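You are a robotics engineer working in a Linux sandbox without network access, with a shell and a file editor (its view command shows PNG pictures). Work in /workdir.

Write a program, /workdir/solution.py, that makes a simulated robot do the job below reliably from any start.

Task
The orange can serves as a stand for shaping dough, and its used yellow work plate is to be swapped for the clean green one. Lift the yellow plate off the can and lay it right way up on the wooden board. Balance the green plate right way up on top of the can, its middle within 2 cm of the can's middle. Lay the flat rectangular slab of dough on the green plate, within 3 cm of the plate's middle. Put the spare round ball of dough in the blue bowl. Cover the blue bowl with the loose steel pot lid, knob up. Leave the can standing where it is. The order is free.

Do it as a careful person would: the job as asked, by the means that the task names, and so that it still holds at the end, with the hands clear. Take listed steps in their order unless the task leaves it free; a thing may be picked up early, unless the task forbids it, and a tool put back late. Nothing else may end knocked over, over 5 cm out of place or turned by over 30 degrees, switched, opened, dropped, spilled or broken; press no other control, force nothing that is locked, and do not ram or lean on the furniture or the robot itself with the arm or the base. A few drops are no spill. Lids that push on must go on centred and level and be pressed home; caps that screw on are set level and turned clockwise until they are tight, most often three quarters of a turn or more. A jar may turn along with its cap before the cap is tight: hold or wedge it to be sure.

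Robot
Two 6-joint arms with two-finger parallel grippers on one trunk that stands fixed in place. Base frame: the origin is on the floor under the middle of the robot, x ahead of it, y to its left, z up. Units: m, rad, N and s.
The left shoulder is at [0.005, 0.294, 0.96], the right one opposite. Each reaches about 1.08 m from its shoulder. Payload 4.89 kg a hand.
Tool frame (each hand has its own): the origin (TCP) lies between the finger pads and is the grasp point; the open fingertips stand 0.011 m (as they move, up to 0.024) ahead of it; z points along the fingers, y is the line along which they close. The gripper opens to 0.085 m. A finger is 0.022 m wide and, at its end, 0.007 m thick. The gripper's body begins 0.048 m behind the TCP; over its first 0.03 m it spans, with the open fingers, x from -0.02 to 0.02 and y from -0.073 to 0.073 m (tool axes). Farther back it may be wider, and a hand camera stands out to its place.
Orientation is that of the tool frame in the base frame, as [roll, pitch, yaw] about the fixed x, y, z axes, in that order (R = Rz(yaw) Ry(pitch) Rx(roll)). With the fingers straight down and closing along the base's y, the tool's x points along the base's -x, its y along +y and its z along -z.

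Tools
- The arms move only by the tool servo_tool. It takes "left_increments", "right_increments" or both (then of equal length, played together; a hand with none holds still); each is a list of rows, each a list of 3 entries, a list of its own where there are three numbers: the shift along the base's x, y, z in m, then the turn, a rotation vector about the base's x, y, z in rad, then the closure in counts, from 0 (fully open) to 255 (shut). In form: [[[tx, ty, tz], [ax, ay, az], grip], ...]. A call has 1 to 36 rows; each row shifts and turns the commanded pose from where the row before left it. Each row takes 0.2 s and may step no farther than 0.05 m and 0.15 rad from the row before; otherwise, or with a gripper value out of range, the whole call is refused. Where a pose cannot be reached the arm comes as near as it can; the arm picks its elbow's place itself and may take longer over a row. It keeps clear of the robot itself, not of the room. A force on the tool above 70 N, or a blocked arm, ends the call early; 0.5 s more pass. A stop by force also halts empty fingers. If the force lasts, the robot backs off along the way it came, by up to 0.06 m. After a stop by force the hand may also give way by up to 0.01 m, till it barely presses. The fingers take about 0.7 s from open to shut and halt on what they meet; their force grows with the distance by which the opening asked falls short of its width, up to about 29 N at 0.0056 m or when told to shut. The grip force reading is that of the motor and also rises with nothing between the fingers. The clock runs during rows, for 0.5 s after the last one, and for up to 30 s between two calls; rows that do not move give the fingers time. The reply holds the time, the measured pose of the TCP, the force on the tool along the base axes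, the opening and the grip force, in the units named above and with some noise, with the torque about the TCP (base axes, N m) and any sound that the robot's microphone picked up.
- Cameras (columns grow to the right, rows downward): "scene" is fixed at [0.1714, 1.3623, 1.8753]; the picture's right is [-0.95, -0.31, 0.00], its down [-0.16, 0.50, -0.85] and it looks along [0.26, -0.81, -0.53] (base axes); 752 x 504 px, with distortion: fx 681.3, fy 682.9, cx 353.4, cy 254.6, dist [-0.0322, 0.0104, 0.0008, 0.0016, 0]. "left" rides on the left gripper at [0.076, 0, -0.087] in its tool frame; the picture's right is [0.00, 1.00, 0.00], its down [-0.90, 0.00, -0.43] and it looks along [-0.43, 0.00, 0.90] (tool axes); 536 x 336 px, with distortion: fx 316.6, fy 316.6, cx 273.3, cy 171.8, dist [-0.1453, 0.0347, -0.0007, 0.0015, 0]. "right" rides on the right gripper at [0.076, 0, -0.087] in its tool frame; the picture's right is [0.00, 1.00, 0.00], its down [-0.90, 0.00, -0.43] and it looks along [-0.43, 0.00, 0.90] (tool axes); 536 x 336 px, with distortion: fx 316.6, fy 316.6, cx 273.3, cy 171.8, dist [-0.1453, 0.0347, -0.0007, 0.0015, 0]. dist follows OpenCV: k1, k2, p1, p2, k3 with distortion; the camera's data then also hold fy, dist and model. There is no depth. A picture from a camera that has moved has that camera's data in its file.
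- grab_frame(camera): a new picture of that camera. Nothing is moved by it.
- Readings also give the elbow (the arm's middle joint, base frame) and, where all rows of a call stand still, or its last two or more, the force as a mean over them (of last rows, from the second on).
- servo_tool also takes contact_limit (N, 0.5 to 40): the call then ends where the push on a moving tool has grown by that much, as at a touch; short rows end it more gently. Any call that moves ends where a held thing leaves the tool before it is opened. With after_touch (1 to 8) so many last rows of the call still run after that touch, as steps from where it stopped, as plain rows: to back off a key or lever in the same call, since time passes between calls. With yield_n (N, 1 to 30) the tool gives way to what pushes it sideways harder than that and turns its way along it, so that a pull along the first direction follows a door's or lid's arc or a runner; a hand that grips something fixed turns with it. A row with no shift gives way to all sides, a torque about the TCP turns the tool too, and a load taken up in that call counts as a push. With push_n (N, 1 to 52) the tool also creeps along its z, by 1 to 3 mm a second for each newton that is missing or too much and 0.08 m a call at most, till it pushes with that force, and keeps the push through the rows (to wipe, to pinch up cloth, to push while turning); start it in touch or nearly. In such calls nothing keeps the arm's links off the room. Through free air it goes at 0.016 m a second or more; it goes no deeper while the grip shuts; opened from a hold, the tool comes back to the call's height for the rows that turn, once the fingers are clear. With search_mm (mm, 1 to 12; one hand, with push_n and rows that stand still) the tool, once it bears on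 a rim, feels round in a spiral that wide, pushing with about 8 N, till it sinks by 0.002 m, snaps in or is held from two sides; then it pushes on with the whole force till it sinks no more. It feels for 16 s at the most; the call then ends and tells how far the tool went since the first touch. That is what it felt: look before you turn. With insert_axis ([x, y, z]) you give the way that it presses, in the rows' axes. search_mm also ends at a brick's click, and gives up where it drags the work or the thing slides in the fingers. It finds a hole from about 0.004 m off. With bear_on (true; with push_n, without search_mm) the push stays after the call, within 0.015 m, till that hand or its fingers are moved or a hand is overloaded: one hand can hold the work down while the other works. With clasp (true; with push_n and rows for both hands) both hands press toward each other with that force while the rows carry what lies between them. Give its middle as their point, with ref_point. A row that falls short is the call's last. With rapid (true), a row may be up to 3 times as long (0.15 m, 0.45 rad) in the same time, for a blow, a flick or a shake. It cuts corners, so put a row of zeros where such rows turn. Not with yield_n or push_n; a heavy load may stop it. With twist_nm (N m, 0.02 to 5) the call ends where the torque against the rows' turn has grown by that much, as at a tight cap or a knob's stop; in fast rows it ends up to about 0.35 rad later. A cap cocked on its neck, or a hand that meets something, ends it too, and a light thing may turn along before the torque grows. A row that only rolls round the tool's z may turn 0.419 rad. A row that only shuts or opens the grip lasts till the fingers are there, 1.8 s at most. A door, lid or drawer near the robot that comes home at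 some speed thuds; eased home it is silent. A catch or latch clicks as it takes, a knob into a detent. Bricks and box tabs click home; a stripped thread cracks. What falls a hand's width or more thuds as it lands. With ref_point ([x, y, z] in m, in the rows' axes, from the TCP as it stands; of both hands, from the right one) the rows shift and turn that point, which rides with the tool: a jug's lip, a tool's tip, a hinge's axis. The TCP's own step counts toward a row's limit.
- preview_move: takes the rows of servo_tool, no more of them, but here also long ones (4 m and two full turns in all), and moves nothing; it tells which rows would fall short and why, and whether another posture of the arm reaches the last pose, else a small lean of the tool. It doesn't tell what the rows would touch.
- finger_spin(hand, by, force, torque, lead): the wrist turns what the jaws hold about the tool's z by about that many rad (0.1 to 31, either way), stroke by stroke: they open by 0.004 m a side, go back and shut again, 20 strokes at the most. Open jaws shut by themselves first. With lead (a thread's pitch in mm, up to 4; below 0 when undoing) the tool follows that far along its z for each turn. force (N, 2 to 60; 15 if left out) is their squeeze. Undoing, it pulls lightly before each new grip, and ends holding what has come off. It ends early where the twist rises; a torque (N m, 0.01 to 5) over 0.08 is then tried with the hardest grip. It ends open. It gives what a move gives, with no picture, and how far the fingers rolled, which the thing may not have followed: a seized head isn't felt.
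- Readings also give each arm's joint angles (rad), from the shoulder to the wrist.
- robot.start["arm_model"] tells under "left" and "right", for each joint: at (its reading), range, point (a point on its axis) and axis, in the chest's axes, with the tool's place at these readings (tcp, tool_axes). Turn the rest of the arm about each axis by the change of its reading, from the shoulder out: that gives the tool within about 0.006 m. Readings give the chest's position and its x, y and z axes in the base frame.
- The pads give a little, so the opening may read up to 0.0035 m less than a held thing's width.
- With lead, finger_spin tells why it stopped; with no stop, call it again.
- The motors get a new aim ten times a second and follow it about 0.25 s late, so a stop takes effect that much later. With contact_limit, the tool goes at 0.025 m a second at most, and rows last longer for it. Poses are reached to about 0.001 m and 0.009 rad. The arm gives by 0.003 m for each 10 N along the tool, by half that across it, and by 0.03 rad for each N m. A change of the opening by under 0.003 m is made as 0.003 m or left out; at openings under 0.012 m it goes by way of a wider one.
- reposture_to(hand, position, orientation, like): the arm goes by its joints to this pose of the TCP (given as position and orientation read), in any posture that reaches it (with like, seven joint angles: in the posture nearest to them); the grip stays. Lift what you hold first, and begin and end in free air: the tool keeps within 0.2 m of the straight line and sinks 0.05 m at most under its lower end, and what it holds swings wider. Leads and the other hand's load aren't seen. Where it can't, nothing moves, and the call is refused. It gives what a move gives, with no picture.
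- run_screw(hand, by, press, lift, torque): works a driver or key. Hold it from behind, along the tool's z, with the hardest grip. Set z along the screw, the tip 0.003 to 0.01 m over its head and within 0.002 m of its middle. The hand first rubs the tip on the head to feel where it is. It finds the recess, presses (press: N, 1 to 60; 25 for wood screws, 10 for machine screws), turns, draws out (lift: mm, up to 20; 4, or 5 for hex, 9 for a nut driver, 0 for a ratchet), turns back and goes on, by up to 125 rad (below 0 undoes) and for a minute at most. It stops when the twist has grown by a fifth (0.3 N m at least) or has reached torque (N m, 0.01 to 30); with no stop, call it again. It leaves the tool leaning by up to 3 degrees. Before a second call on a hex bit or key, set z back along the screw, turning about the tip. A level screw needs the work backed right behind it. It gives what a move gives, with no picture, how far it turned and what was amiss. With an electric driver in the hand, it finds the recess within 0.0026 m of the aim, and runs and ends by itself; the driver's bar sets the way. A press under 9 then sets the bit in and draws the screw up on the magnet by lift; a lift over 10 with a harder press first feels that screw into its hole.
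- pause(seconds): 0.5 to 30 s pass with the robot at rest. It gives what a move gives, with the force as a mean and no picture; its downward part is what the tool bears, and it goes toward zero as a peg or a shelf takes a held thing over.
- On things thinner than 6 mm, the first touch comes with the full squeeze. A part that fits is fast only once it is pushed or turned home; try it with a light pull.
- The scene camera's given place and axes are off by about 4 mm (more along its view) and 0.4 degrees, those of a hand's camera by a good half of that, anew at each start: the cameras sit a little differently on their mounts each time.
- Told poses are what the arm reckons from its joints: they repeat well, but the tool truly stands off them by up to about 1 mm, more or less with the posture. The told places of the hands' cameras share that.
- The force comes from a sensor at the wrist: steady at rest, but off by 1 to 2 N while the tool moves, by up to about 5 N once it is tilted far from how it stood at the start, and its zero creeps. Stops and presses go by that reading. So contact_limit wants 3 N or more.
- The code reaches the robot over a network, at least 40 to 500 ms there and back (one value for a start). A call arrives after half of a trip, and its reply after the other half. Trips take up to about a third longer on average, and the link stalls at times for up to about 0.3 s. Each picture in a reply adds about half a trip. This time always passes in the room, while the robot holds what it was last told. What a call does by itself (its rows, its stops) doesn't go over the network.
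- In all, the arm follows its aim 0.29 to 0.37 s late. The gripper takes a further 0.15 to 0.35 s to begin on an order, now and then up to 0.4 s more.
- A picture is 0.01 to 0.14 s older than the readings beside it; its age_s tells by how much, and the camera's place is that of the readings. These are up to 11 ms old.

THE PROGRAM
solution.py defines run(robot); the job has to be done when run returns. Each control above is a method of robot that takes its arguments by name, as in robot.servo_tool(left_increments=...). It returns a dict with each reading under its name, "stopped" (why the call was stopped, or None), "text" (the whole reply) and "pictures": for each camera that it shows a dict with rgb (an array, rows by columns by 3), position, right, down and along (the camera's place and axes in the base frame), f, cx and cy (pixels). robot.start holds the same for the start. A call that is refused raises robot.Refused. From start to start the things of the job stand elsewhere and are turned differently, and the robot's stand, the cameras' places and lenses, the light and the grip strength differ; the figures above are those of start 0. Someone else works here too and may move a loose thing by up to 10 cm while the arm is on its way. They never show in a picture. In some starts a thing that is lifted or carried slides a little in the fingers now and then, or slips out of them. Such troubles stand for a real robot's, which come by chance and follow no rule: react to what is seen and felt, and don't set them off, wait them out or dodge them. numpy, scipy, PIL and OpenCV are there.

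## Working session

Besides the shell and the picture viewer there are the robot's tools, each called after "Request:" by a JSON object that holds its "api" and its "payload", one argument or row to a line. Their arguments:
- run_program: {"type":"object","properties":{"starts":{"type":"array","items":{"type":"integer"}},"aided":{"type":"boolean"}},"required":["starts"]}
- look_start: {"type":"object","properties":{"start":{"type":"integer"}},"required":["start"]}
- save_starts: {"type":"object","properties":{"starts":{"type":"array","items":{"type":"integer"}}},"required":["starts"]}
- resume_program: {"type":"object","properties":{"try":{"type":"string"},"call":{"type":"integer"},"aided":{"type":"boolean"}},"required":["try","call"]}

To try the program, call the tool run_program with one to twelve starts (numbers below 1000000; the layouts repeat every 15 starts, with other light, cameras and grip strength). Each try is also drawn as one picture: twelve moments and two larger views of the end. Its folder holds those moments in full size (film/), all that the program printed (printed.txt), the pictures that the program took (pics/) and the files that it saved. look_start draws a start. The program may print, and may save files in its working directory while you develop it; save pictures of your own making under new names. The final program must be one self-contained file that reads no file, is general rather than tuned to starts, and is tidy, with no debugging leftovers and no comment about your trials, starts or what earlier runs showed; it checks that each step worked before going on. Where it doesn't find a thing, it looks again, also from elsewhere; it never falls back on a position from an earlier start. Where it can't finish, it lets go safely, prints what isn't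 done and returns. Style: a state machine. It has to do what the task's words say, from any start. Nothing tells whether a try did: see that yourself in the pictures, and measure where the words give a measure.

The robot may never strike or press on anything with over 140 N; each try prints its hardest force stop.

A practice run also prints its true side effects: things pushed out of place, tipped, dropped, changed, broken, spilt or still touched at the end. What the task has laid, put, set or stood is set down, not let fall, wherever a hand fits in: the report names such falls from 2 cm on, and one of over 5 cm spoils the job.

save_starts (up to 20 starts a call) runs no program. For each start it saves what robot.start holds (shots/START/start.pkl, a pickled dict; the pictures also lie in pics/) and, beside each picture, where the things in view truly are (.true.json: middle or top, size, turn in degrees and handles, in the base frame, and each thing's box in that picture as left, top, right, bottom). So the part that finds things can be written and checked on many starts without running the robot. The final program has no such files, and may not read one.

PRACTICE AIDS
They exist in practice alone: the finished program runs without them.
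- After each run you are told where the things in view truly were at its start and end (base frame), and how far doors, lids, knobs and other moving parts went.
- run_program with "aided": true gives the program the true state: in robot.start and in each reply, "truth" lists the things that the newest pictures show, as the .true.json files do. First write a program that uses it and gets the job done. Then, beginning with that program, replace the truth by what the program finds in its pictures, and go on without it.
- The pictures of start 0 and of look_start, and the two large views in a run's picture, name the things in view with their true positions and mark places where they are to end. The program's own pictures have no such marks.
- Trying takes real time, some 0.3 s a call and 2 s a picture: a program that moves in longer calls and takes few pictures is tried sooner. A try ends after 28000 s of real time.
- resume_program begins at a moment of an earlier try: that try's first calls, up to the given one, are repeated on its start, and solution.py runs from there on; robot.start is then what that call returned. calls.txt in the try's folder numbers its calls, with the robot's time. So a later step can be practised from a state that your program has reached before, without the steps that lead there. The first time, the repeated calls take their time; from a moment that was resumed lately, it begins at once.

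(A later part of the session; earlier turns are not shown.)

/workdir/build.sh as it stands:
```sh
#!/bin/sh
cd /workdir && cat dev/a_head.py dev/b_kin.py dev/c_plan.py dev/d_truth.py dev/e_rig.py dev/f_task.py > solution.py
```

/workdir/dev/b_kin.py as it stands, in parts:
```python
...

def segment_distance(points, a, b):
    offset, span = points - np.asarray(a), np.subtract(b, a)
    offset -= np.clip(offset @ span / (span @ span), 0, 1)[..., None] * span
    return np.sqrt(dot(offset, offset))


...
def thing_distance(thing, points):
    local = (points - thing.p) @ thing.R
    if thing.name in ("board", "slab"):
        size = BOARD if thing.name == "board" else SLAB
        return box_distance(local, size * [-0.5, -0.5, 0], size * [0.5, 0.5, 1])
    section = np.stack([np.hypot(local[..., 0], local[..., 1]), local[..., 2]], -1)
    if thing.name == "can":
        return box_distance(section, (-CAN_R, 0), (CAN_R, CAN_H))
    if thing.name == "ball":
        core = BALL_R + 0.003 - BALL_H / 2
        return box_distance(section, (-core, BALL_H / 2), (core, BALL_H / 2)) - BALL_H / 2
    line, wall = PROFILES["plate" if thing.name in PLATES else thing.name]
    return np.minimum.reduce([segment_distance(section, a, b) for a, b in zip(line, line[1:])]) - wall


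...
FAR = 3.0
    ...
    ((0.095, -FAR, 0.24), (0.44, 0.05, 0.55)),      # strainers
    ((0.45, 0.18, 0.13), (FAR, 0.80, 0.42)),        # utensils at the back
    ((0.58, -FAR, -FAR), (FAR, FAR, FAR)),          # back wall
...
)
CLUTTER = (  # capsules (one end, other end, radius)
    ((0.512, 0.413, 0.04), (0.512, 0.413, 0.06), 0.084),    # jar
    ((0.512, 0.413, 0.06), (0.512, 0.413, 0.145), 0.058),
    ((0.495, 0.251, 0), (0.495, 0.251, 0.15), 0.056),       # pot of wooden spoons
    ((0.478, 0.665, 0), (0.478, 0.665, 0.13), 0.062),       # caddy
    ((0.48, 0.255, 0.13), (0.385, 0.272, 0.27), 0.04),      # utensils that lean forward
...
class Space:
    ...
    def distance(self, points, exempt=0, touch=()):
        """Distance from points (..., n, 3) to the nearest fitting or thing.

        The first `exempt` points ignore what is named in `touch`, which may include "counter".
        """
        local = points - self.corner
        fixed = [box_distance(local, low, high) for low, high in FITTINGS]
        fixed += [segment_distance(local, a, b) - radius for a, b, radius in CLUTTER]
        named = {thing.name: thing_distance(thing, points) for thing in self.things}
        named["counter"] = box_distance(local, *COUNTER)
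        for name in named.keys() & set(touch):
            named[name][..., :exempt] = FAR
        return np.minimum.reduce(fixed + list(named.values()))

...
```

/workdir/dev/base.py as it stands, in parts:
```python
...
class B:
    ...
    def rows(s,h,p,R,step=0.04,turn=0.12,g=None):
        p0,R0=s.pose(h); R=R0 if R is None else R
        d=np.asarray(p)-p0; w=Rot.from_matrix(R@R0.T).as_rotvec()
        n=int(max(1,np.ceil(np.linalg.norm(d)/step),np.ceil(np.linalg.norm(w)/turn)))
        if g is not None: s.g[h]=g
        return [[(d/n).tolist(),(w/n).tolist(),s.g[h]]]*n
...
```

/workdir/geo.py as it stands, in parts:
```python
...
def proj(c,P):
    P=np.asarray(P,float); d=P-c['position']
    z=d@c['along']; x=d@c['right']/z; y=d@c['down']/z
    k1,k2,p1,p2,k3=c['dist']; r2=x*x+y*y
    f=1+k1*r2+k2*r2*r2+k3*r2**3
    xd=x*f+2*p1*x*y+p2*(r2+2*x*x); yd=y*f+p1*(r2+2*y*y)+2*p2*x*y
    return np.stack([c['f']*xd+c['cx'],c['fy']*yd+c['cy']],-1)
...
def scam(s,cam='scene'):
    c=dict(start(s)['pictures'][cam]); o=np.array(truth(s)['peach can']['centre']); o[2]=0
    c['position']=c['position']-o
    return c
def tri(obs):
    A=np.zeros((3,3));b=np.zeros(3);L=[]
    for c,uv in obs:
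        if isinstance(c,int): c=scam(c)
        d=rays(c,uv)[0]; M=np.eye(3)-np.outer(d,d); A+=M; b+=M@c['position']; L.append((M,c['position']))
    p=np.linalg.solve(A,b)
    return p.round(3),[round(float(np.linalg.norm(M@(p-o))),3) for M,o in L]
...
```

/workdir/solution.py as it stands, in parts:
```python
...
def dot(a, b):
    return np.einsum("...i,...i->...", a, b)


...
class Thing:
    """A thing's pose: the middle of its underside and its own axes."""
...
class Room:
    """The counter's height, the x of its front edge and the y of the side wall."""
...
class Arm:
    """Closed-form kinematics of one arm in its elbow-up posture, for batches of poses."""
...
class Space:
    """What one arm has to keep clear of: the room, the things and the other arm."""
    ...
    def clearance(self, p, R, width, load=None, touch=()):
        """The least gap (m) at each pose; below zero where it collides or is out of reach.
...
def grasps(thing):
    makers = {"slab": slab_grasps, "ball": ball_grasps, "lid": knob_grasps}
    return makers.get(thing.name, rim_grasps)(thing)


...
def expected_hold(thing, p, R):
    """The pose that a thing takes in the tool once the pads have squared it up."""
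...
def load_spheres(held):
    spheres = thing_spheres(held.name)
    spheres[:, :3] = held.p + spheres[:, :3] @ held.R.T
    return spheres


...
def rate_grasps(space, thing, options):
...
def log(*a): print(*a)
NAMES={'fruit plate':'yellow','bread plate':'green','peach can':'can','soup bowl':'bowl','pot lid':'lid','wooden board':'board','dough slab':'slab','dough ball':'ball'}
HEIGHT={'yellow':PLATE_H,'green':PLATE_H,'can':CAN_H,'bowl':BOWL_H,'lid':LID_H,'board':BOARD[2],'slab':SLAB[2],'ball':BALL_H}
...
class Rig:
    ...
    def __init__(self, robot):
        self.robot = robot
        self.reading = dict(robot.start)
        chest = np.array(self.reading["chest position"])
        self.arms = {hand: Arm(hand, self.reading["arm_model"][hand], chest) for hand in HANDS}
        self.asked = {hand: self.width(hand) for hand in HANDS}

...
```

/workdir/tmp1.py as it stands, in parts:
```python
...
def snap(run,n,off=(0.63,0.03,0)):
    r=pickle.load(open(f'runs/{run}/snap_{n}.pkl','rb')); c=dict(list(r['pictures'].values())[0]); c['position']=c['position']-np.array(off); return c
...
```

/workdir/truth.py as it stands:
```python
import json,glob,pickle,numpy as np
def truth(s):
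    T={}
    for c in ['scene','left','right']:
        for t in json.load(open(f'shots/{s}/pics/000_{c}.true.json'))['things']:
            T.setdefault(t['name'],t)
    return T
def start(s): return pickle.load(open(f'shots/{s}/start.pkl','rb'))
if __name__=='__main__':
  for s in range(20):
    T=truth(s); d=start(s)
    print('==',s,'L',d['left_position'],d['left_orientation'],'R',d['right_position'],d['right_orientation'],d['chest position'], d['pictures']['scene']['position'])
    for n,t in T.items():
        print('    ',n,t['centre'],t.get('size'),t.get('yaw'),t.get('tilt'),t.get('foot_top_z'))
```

View /workdir/view/o.png

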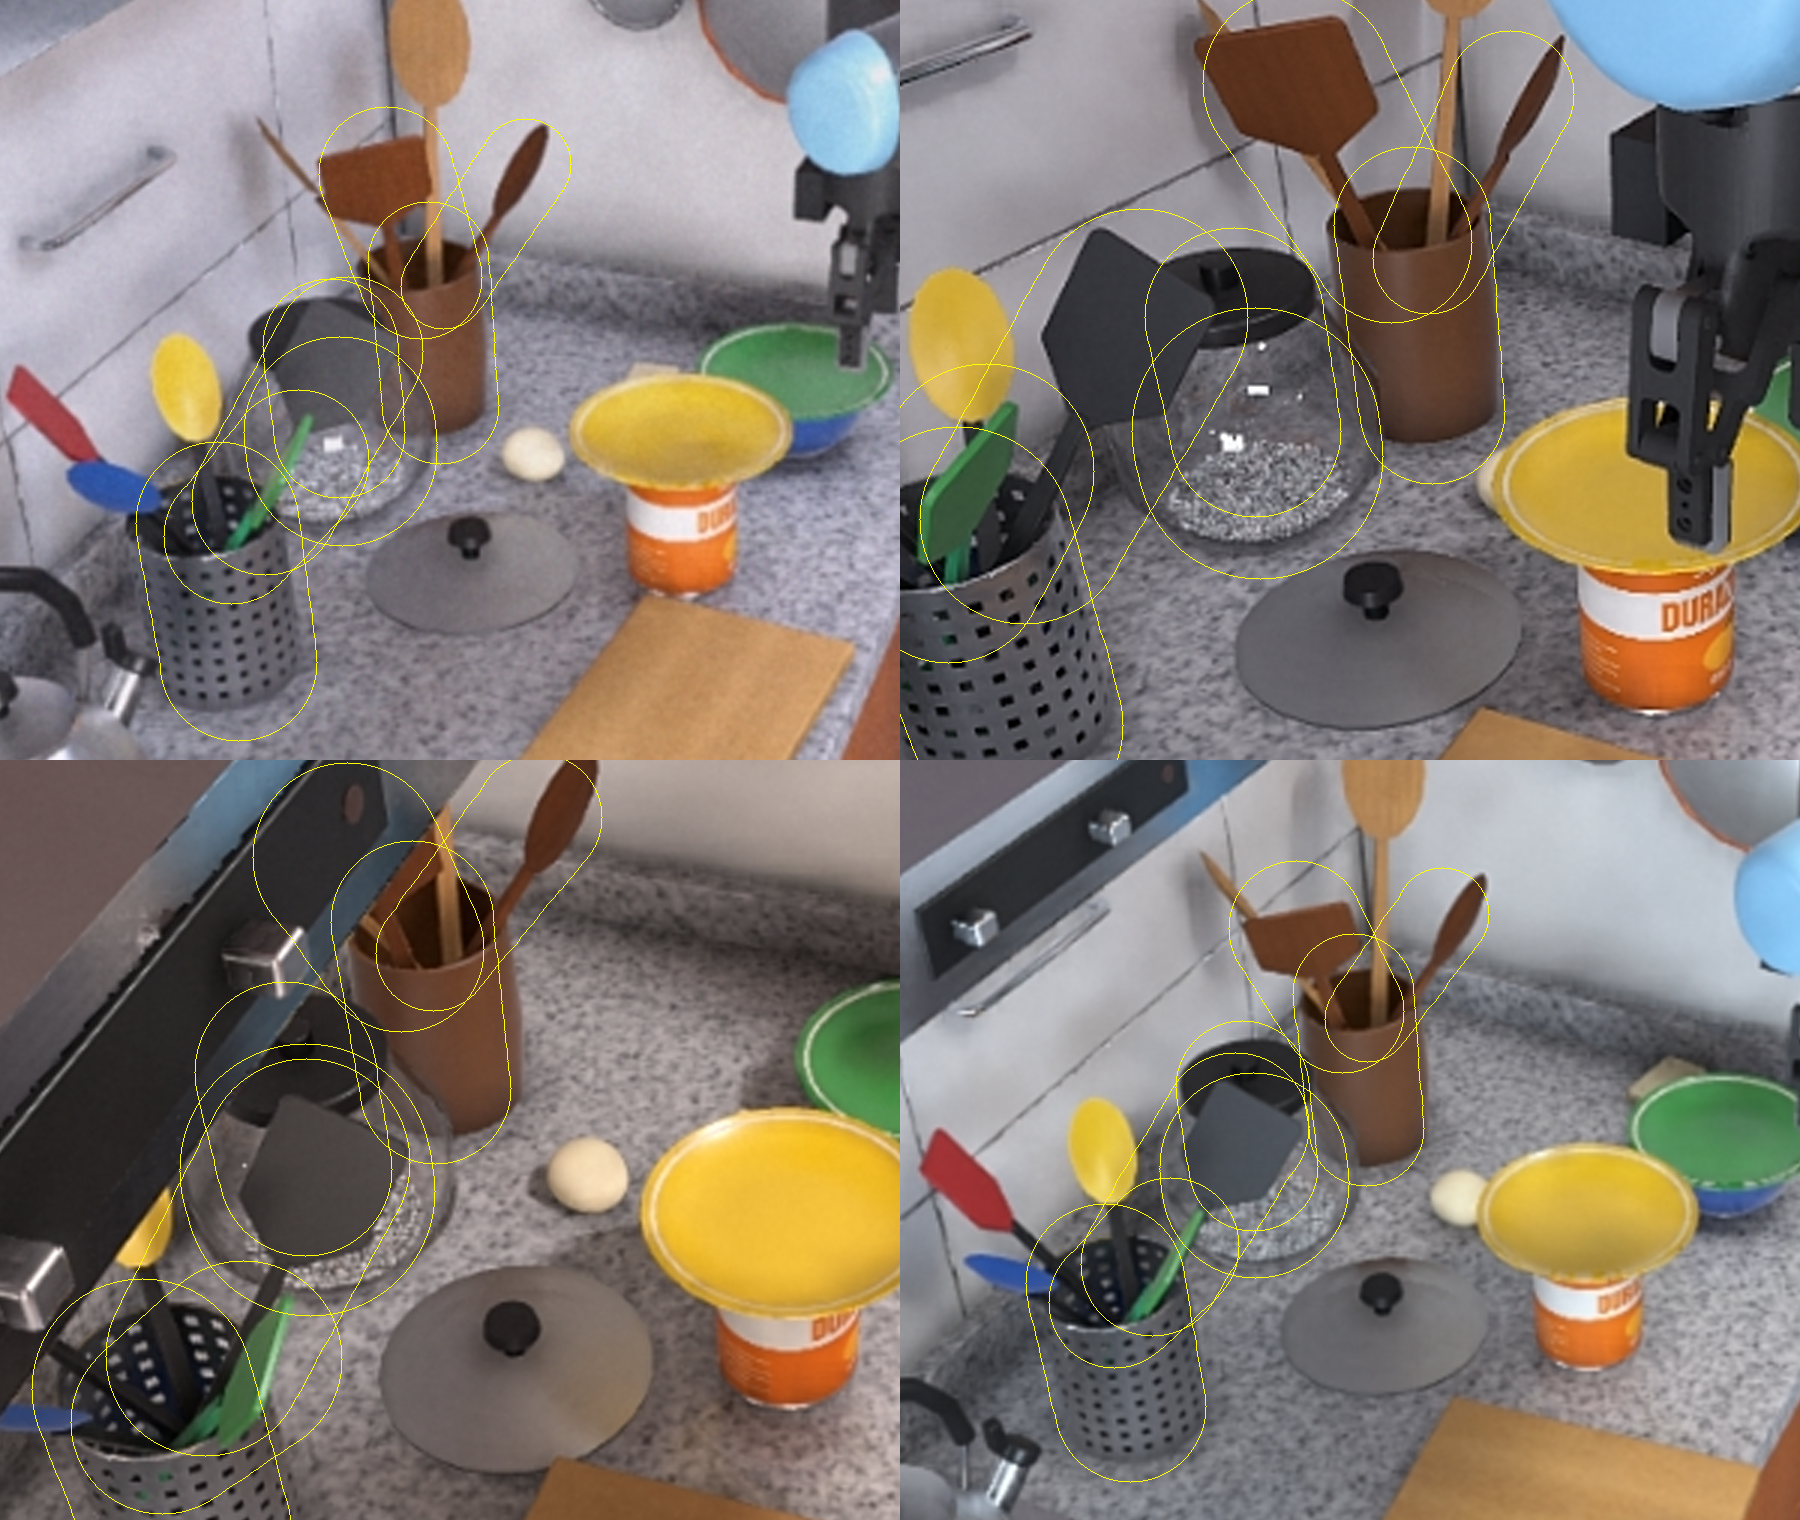

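```bash
cd /workdir; cat > tmp6.py <<'E'
import numpy as np,sys,cv2
import solution as S
from solution import *
from truth import *
n=int(sys.argv[1]); st=start(n); T=truth(n); c=np.array(T['peach can']['centre'])*[1,1,0]
room=Room(0.9,c[0]-0.182,c[1]-0.428)
arm=Arm('left',st['arm_model']['left'],np.array(st['chest position']))
I=np.eye(3)
things=[Thing('can',c+[0,0,.9],I),Thing('green',c+[0,0,1.015],I),Thing('slab',c+[0,0,1.021],I),Thing('bowl',c+[-.03,-.23,.9],I),Thing('yellow',c+[-.06,.21,.916],I)]
lid=Thing('lid',c+[.165,.06,.9],I)
sp=Space(arm,room,things,np.array([[0,-3,0,.1]]))
G=grasps(lid); sc=rate_grasps(sp,lid,G); rows=[]
for i in np.argsort(-sc)[[0,10,30]]:
    h=expected_hold(lid,G.p[i],G.R[i]); L=load_spheres(h); print(G.R[i][:,2].round(2),G.R[i][:,0].round(2),sc[i])
    X,Y=np.meshgrid(np.arange(0.06,-0.2,-0.01),np.arange(0.2,-0.3,-0.01),indexing='ij'); ims=[]
    for z in (0.02,0.06,0.09,0.11,0.13,0.15,0.18,0.21):
        p=G.p[i]+np.stack([X,Y,X*0+z],-1).reshape(-1,3)
        g=sp.clearance(p,np.tile(G.R[i],(len(p),1,1)),0.034,L).reshape(X.shape)
        im=np.zeros(X.shape+(3,),'u1'); im[g>0]=(0,0,200); im[g>0.008]=(0,200,200); im[g>0.016]=(0,200,0); im[6,20]=255
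        im=cv2.resize(im,None,fx=4,fy=4,interpolation=0); im[:,-1]=255; im[-1]=255; cv2.putText(im,str(z),(0,12),0,.4,(255,255,255)); ims.append(im)
    rows.append(np.hstack(ims))
cv2.imwrite('view/o.png',np.vstack(rows))
E
python3 tmp6.py 0
```

```text
[-0.07  0.11 -0.99] [ 0.5  -0.86 -0.13] 0.012149361937856502
[-0.07  0.11 -0.99] [-0.5   0.86  0.13] 0.006886505194356301
[-0.  0. -1.] [ 0.77 -0.64 -0.  ] 0.004155118003483378
```

View /workdir/view/o.png

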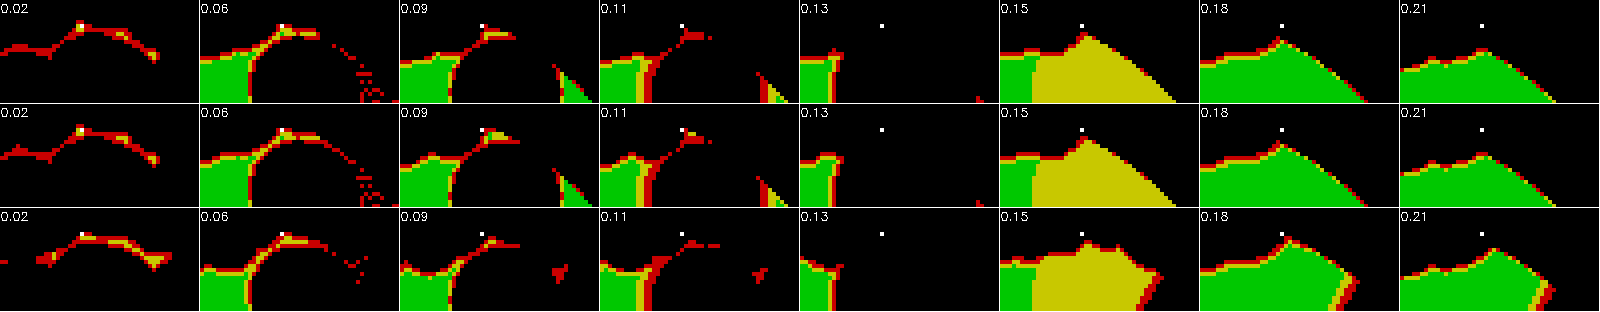

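```bash
cd /workdir; cat > tmp7.py <<'E'
import cv2,numpy as np,sys
from geo import *
ims=[]
ctr=np.array(eval(sys.argv[1])); half=float(sys.argv[2])
for s in eval(sys.argv[3]):
    c=scam(s); uv=proj(c,[ctr])[0]; d=(ctr-c['position'])@c['along']; h=half*c['f']/d; k=220/h
    M=np.array([[k,0,220-k*uv[0]],[0,k,220-k*uv[1]]]); im=cv2.warpAffine(c['rgb'][...,::-1],M,(440,440),flags=cv2.INTER_CUBIC)
    im=np.clip(255*(im/255.)**0.8,0,255).astype('u1')
    cv2.putText(im,'%d %s'%(s,c['position'].round(1)),(3,14),0,.5,(0,255,255)); ims.append(im)
while len(ims)%4: ims.append(ims[0]*0)
cv2.imwrite('view/o.png',np.vstack([np.hstack(ims[i:i+4]) for i in range(0,len(ims),4)]))
E
python3 tmp7.py "(0.24,0.17,1.1)" 0.15 "range(16)"
```

```text
(no output)
```

View /workdir/view/o.png

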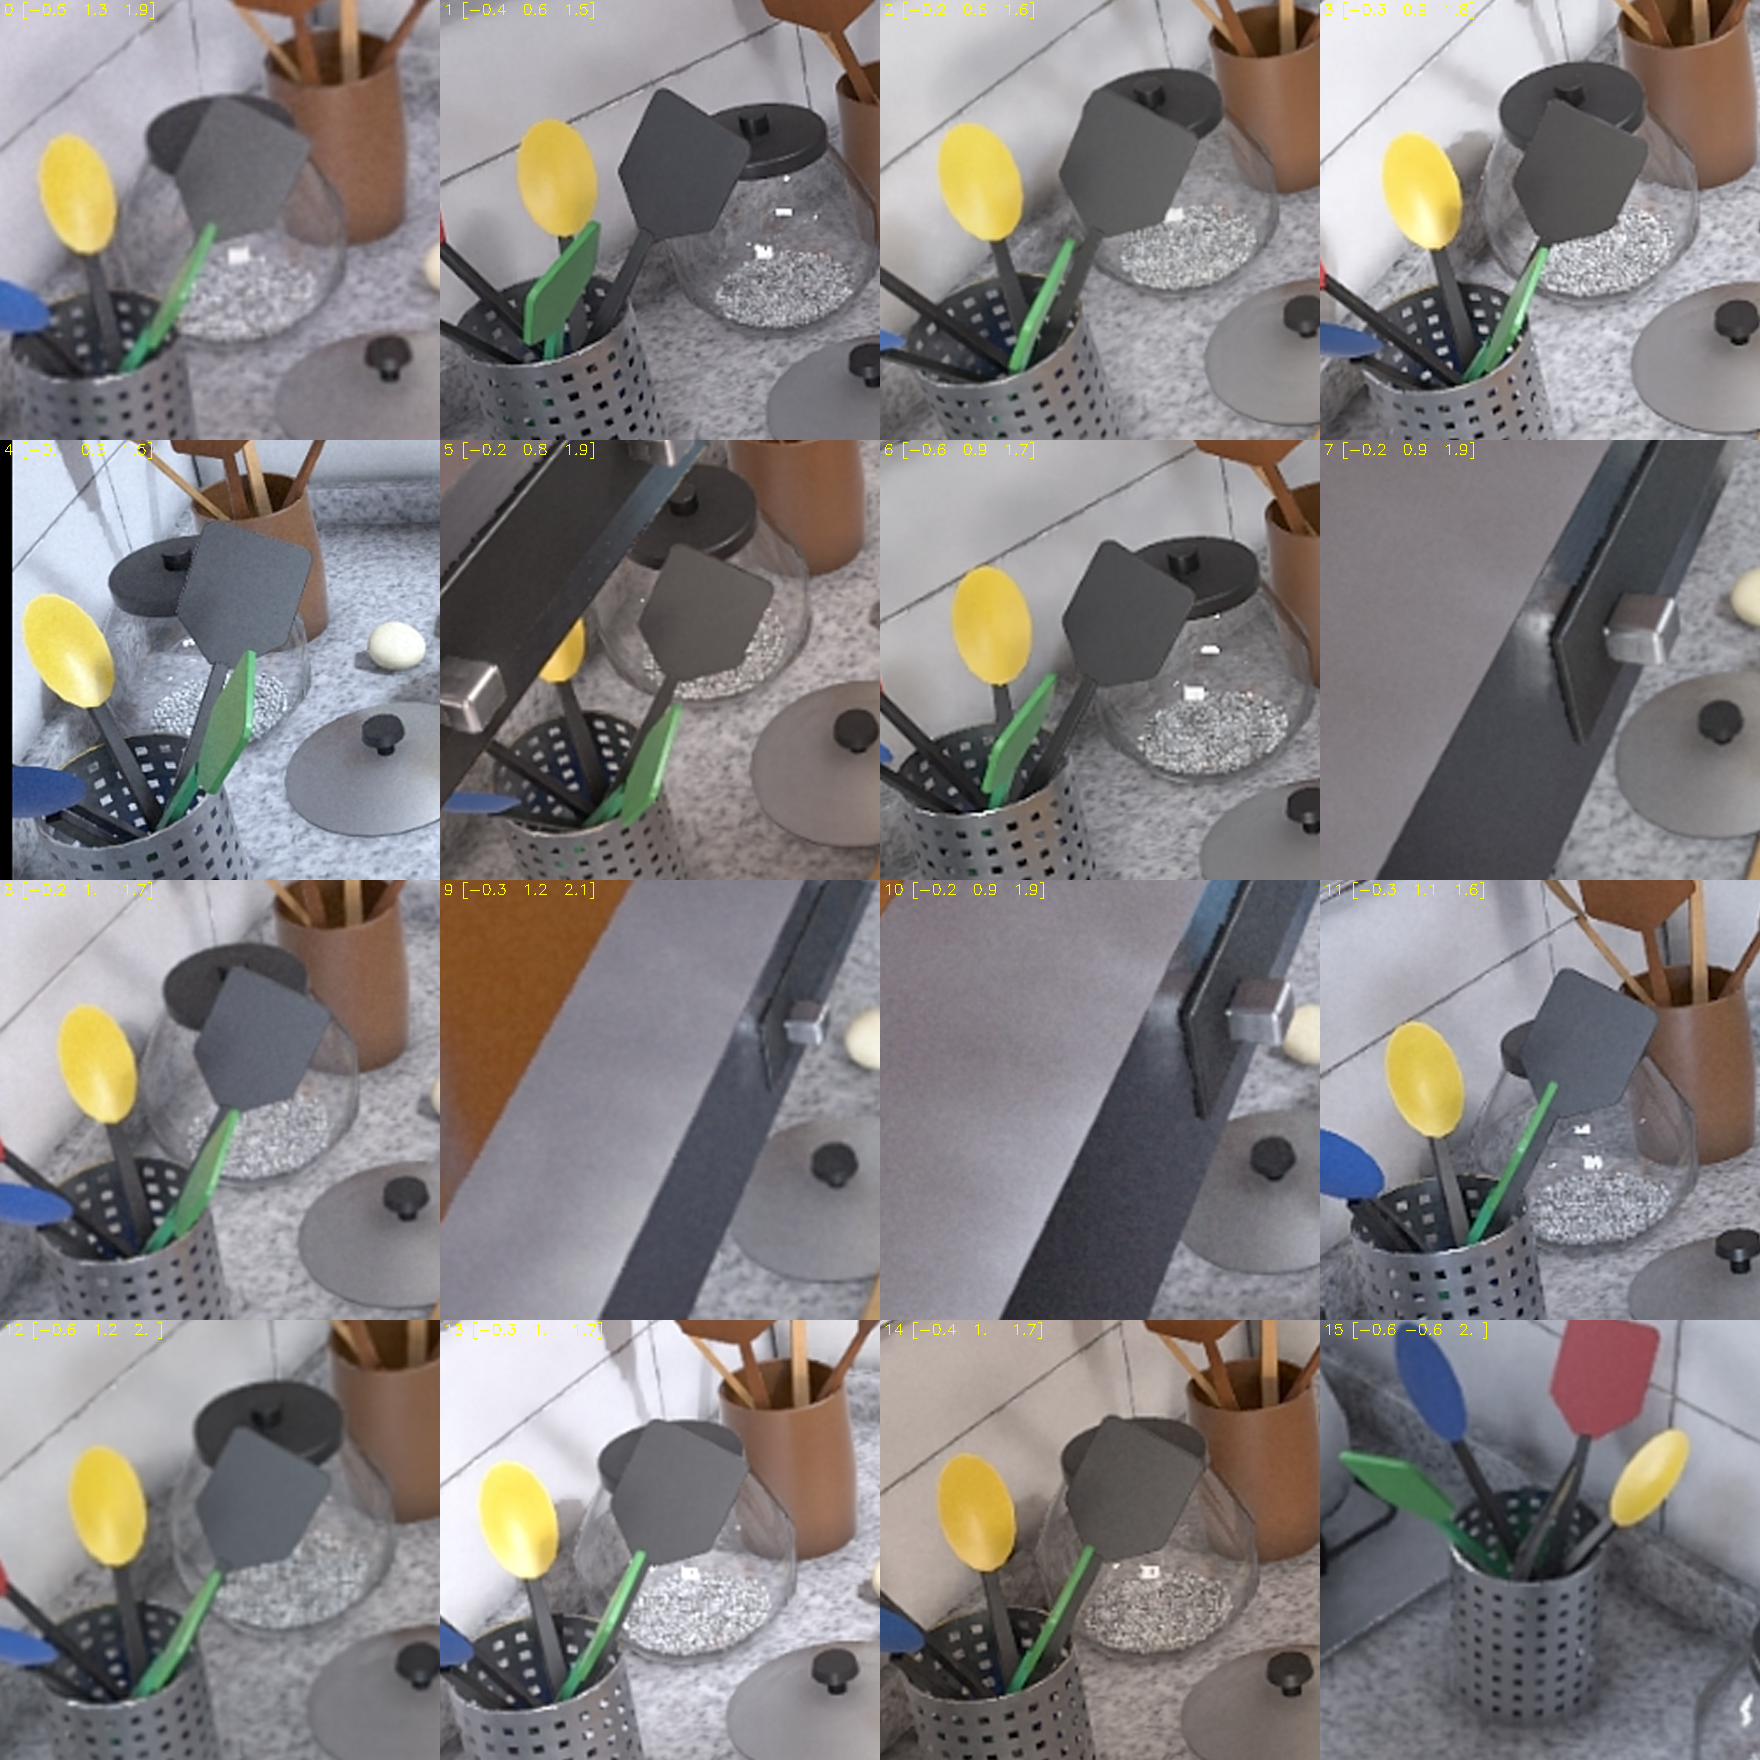

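```bash
cd /workdir; cat > tmp8.py <<'E'
from geo import *
ctr=np.array((0.24,0.17,1.1)); half=0.15
def px(s,xy):
    c=scam(s); uv=proj(c,[ctr])[0]; d=(ctr-c['position'])@c['along']; k=220/(half*c['f']/d)
    return uv+(np.array([xy[0]-440*(s%4),xy[1]-440*(s//4)])-220)/k
knob={1:(867,354),4:(383,730),5:(850,722),6:(1305,799),3:(1735,313),12:(415,1655),11:(1738,1241)}
off={s:proj(scam(s),[[0.165,0.06,0.945]])[0]-px(s,xy) for s,xy in knob.items()}; print({s:o.round(1) for s,o in off.items()})
P=dict(A={1:(663,88),4:(205,520),5:(677,541),6:(1108,539),11:(1563,967),3:(1550,99),12:(238,1426)},
B={1:(752,145),4:(312,547),5:(775,588),6:(1196,595),11:(1658,1013),3:(1648,145),12:(330,1472)},
C={1:(716,230),4:(288,640),5:(742,662),6:(1160,678),11:(1622,1105),3:(1617,226),12:(295,1550)},
D={1:(648,238),4:(220,662),5:(672,680),6:(1093,685),11:(1553,1120),3:(1547,243),12:(226,1566)},
E={1:(619,172),4:(178,622),5:(640,622),6:(1062,622),11:(1520,1060),3:(1513,183),12:(196,1507)},
G1={1:(596,222),4:(250,651),5:(678,705),6:(1052,675),11:(1553,1082),3:(1544,250),12:(217,1572)},
G2={1:(530,292),4:(245,740),5:(655,800),6:(990,748)},
J={1:(752,115),4:(177,553),5:(682,492),6:(1183,553),3:(1570,90),12:(267,1408)},
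Y={1:(551,119),4:(45,594),6:(988,566),11:(1415,1022),3:(1412,133),12:(100,1446)})
for n,o in P.items(): print(n,tri([(s,px(s,xy)+off[s]) for s,xy in o.items()]))
E
python3 tmp8.py; python3 tmp7.py "(0.3,-0.1,1.08)" 0.2 "[0,1,2,4,5,6,11,12,13,14,16,17]"
```

```text
{1: array([2.9, 0.7]), 4: array([-0.7,  2.1]), 5: array([-3.2,  0.7]), 6: array([ 2.8, -2.3]), 3: array([-2.1, -1.4]), 12: array([-0.8, -1.8]), 11: array([-5.7, -1.1])}
A (array([0.234, 0.143, 1.186]), [0.0, 0.006, 0.003, 0.002, 0.003, 0.001, 0.003])
B (array([0.171, 0.133, 1.157]), [0.001, 0.006, 0.004, 0.002, 0.002, 0.002, 0.001])
C (array([0.195, 0.154, 1.097]), [0.002, 0.005, 0.003, 0.002, 0.002, 0.001, 0.003])
D (array([0.235, 0.18 , 1.093]), [0.002, 0.009, 0.003, 0.002, 0.002, 0.001, 0.002])
E (array([0.258, 0.173, 1.131]), [0.002, 0.003, 0.004, 0.0, 0.002, 0.001, 0.002])
G1 (array([0.187, 0.249, 1.152]), [0.001, 0.005, 0.003, 0.001, 0.003, 0.001, 0.002])
G2 (array([0.177, 0.311, 1.137]), [0.002, 0.005, 0.006, 0.002])
J (array([ 0.323, -0.01 ,  1.082]), [0.002, 0.005, 0.002, 0.002, 0.004, 0.002])
Y (array([0.351, 0.15 , 1.14 ]), [0.002, 0.004, 0.002, 0.002, 0.003, 0.003])
```

View /workdir/view/o.png

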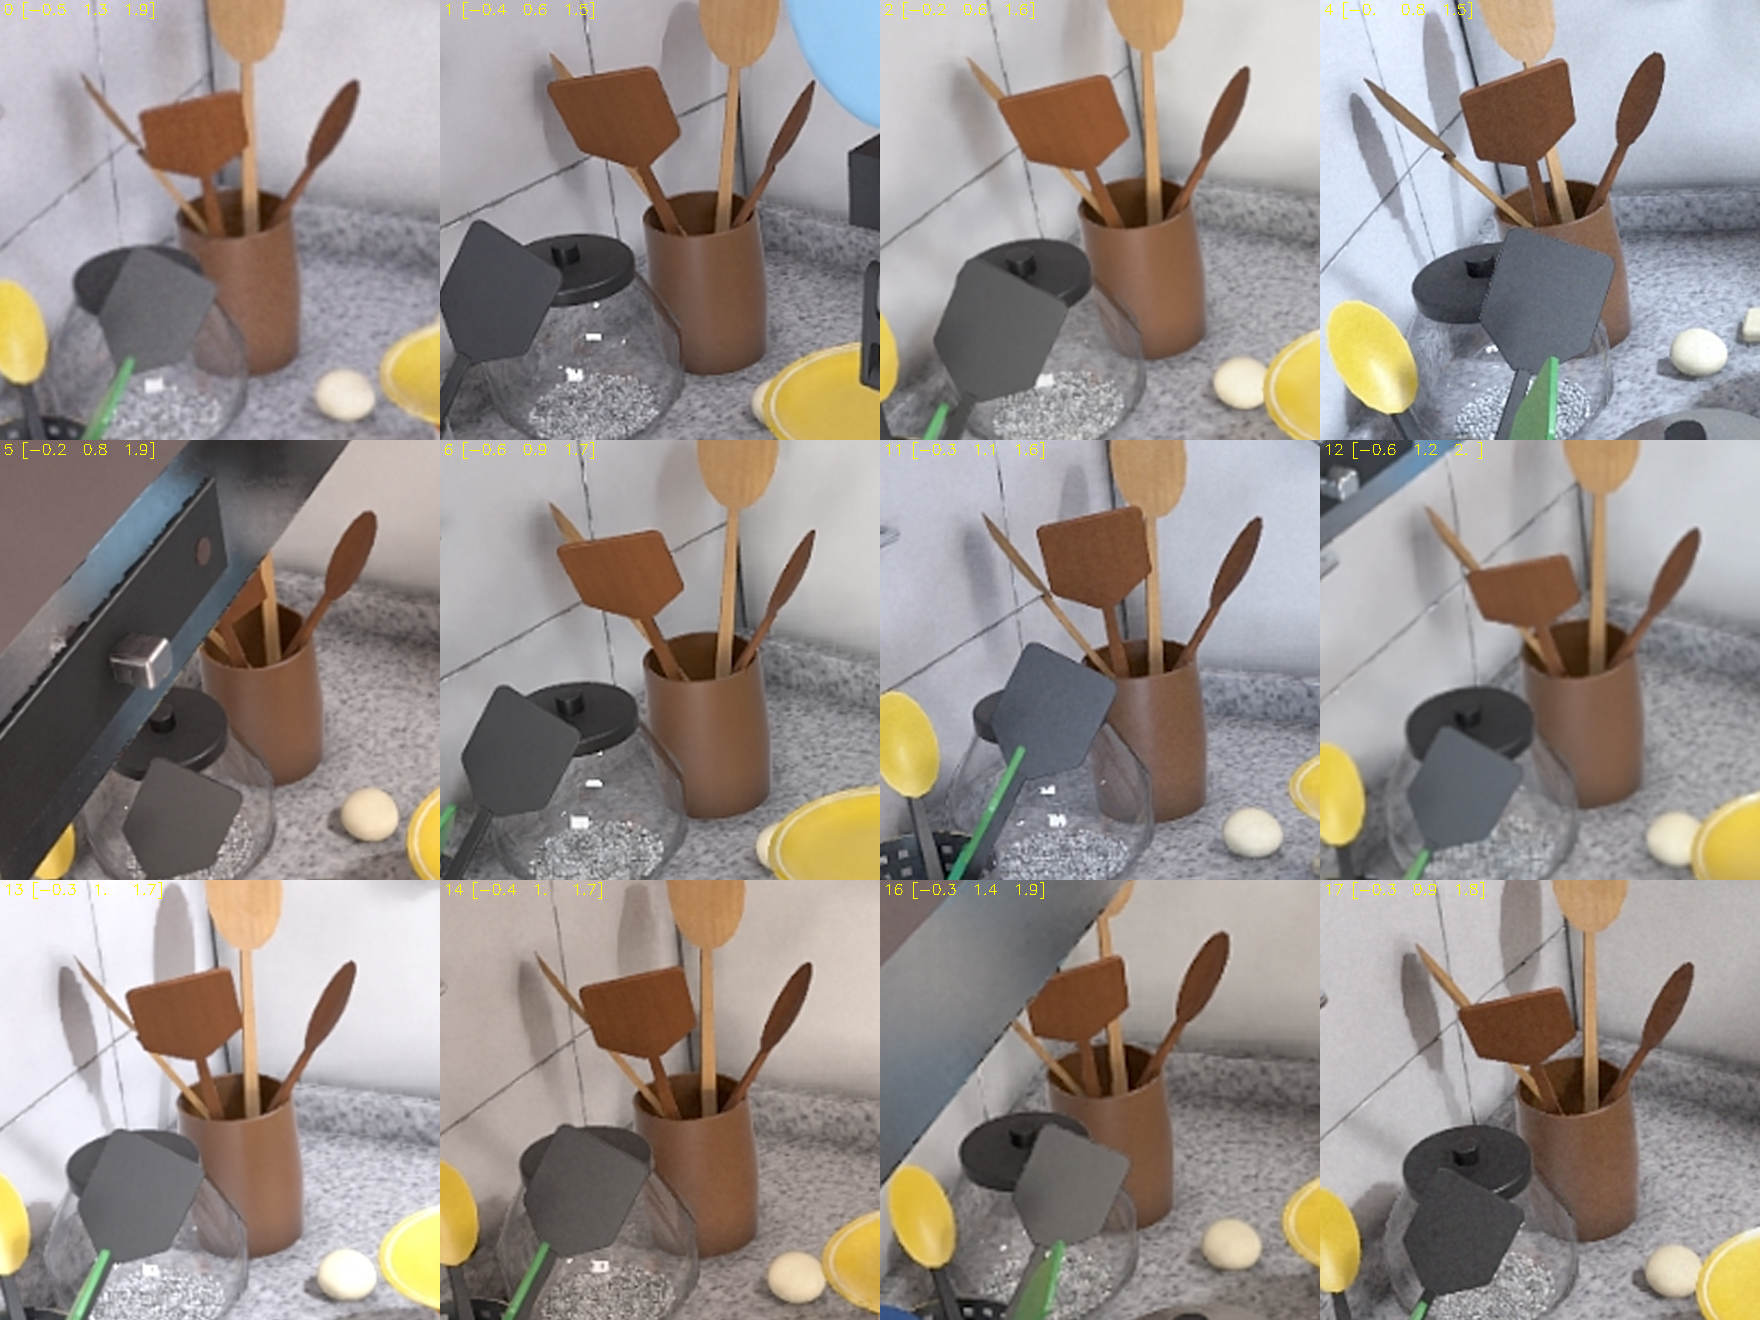

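```bash
cd /workdir; cat >> tmp8.py <<'E'
ctr=np.array((0.3,-0.1,1.08)); half=0.2; order=[0,1,2,4,5,6,11,12]
def px(s,xy):
    c=scam(s); uv=proj(c,[ctr])[0]; d=(ctr-c['position'])@c['along']; k=220/(half*c['f']/d); i=order.index(s)
    return uv+(np.array([xy[0]-440*(i%4),xy[1]-440*(i//4)])-220)/k
P=dict(TL={1:(548,83),4:(1461,94),6:(557,547),11:(1037,528),12:(1468,573)},TR={1:(657,67),4:(1565,58),6:(660,530),11:(1143,506),12:(1568,555)},RL={1:(682,132),4:(1575,120),6:(684,587),11:(1152,570),12:(1581,597)},
tip={1:(812,82),4:(1657,53),5:(370,511),6:(812,531),11:(1259,517),12:(1696,529)},neck={1:(745,212),4:(1600,200),6:(748,657),11:(1193,650)},big={1:(736,66),6:(735,507),11:(1152,517),12:(1600,492)},pot={1:(702,212),4:(1555,205),6:(702,657),11:(1143,660),12:(1582,650)})
for n,o in P.items(): print(n,tri([(s,px(s,xy)+off[s]) for s,xy in o.items()]))
E
python3 tmp8.py | tail -7
```

```text
TL (array([ 0.304, -0.006,  1.228]), [0.0, 0.003, 0.002, 0.002, 0.004])
TR (array([ 0.234, -0.054,  1.238]), [0.001, 0.004, 0.001, 0.002, 0.005])
RL (array([ 0.248, -0.092,  1.172]), [0.001, 0.003, 0.002, 0.001, 0.003])
tip (array([ 0.193, -0.207,  1.192]), [0.001, 0.003, 0.002, 0.002, 0.002, 0.002])
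neck (array([ 0.268, -0.195,  1.056]), [0.002, 0.006, 0.002, 0.006])
big (array([ 0.334, -0.279,  1.164]), [0.001, 0.002, 0.002, 0.002])
pot (array([ 0.309, -0.178,  1.053]), [0.002, 0.003, 0.001, 0.001, 0.004])
```

```bash
cd /workdir; python3 - <<'E'
s=open('dev/b_kin.py').read()
i=s.index('CLUTTER = ('); j=s.index('TRUNK =')
s=s[:i]+'''CLUTTER = (  # a radius and the line that it is swept along
    (0.085, (0.507, 0.416, 0.04), (0.507, 0.416, 0.06)),        # jar
    (0.056, (0.507, 0.416, 0.06), (0.507, 0.416, 0.14)),
    (0.056, (0.493, 0.250, 0.0), (0.493, 0.250, 0.13)),         # pot of wooden spoons
    (0.030, (0.45, 0.24, 0.16), (0.388, 0.232, 0.272)),
    (0.010, (0.486, 0.422, 0.328), (0.416, 0.374, 0.338), (0.43, 0.336, 0.272), (0.48, 0.29, 0.17)),
    (0.062, (0.478, 0.665, 0.0), (0.478, 0.665, 0.115)),        # caddy and its spatulas
    (0.006, (0.44, 0.601, 0.231), (0.416, 0.571, 0.286), (0.353, 0.561, 0.257), (0.377, 0.582, 0.197),
     (0.417, 0.608, 0.193), (0.47, 0.655, 0.13)),
    (0.010, (0.44, 0.665, 0.15), (0.369, 0.677, 0.252), (0.359, 0.739, 0.237), (0.44, 0.70, 0.15)),
)
'''+s[j:]
s=s.replace("((0.45, 0.18, 0.13), (FAR, 0.80, 0.42)),        # utensils at the back","((0.485, 0.10, 0.19), (FAR, 0.80, 0.42)),       # utensils at the back")
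s=s.replace("fixed += [segment_distance(local, a, b) - radius for a, b, radius in CLUTTER]","fixed += [line_distance(local, line) - radius for radius, *line in CLUTTER]")
s=s.replace('''def segment_distance(points, a, b):
    offset, span = points - np.asarray(a), np.subtract(b, a)
    offset -= np.clip(offset @ span / (span @ span), 0, 1)[..., None] * span
    return np.sqrt(dot(offset, offset))
''','''def line_distance(points, corners):
    """Distance from points to a polyline."""
    squared = np.inf
    for a, b in zip(corners, corners[1:]):
        offset, span = points - np.asarray(a), np.subtract(b, a)
        offset -= np.clip(offset @ span / (span @ span), 0, 1)[..., None] * span
        squared = np.minimum(squared, dot(offset, offset))
    return np.sqrt(squared)
''')
s=s.replace("return np.minimum.reduce([segment_distance(section, a, b) for a, b in zip(line, line[1:])]) - wall","return line_distance(section, line) - wall")
open('dev/b_kin.py','w').write(s)
E
./build.sh; python3 tmp6.py 0; cp view/o.png view/o2.png
cat > ovl.py <<'E'
import cv2,numpy as np,sys,glob
from geo import *
from tmp1 import snap
import solution as S
def draw(c,k=1.5):
    im=cv2.resize(c['rgb'][...,::-1],None,fx=k,fy=k,interpolation=cv2.INTER_CUBIC); n=0
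    for r,*L in S.CLUTTER:
        m=np.zeros(im.shape[:2],'u1')
        for a,b in zip(L,L[1:]):
          for t in np.linspace(0,1,30):
            P=np.array(a)+t*(np.array(b)-a)+[-0.182,-0.428,0.9]; d=P-c['position']; z=d@c['along']
            if z<0.03 or np.linalg.norm(d)>1.7*z: continue
            u=proj(c,[P])[0]*k+(k-1)/2; cv2.circle(m,tuple(u.astype(int)),int(r*c['f']/z*k),255,-1)
        cv2.drawContours(im,cv2.findContours(m,0,1)[0],-1,(0,255,255),1); n+=m.any()
    return im,n
C=[snap('003_start0',f.split('_')[-1][:-4]) for f in glob.glob('runs/003_start0/snap*')]+[snap('002_start0',i) for i in range(1,18)]+[scam(s,h) for s in range(20) for h in ('left','right')]
R=sorted([draw(c) for c in C if c['rgb'].shape[0]==336],key=lambda x:-x[1])
ims=[r[0] for r in R[:8]]
cv2.imwrite('view/o.png',np.vstack([np.hstack(ims[i:i+2]) for i in (0,2,4,6)]))
E
python3 ovl.py
```

```text
[ 0. -0. -1.] [0.94 0.34 0.  ] 0.012485335432995244
[-0.  0. -1.] [ 0.34 -0.94 -0.  ] 0.01228661305465634
[ 0.1  -0.08 -0.99] [ 0.76 -0.64  0.13] 0.011993701849308014
```

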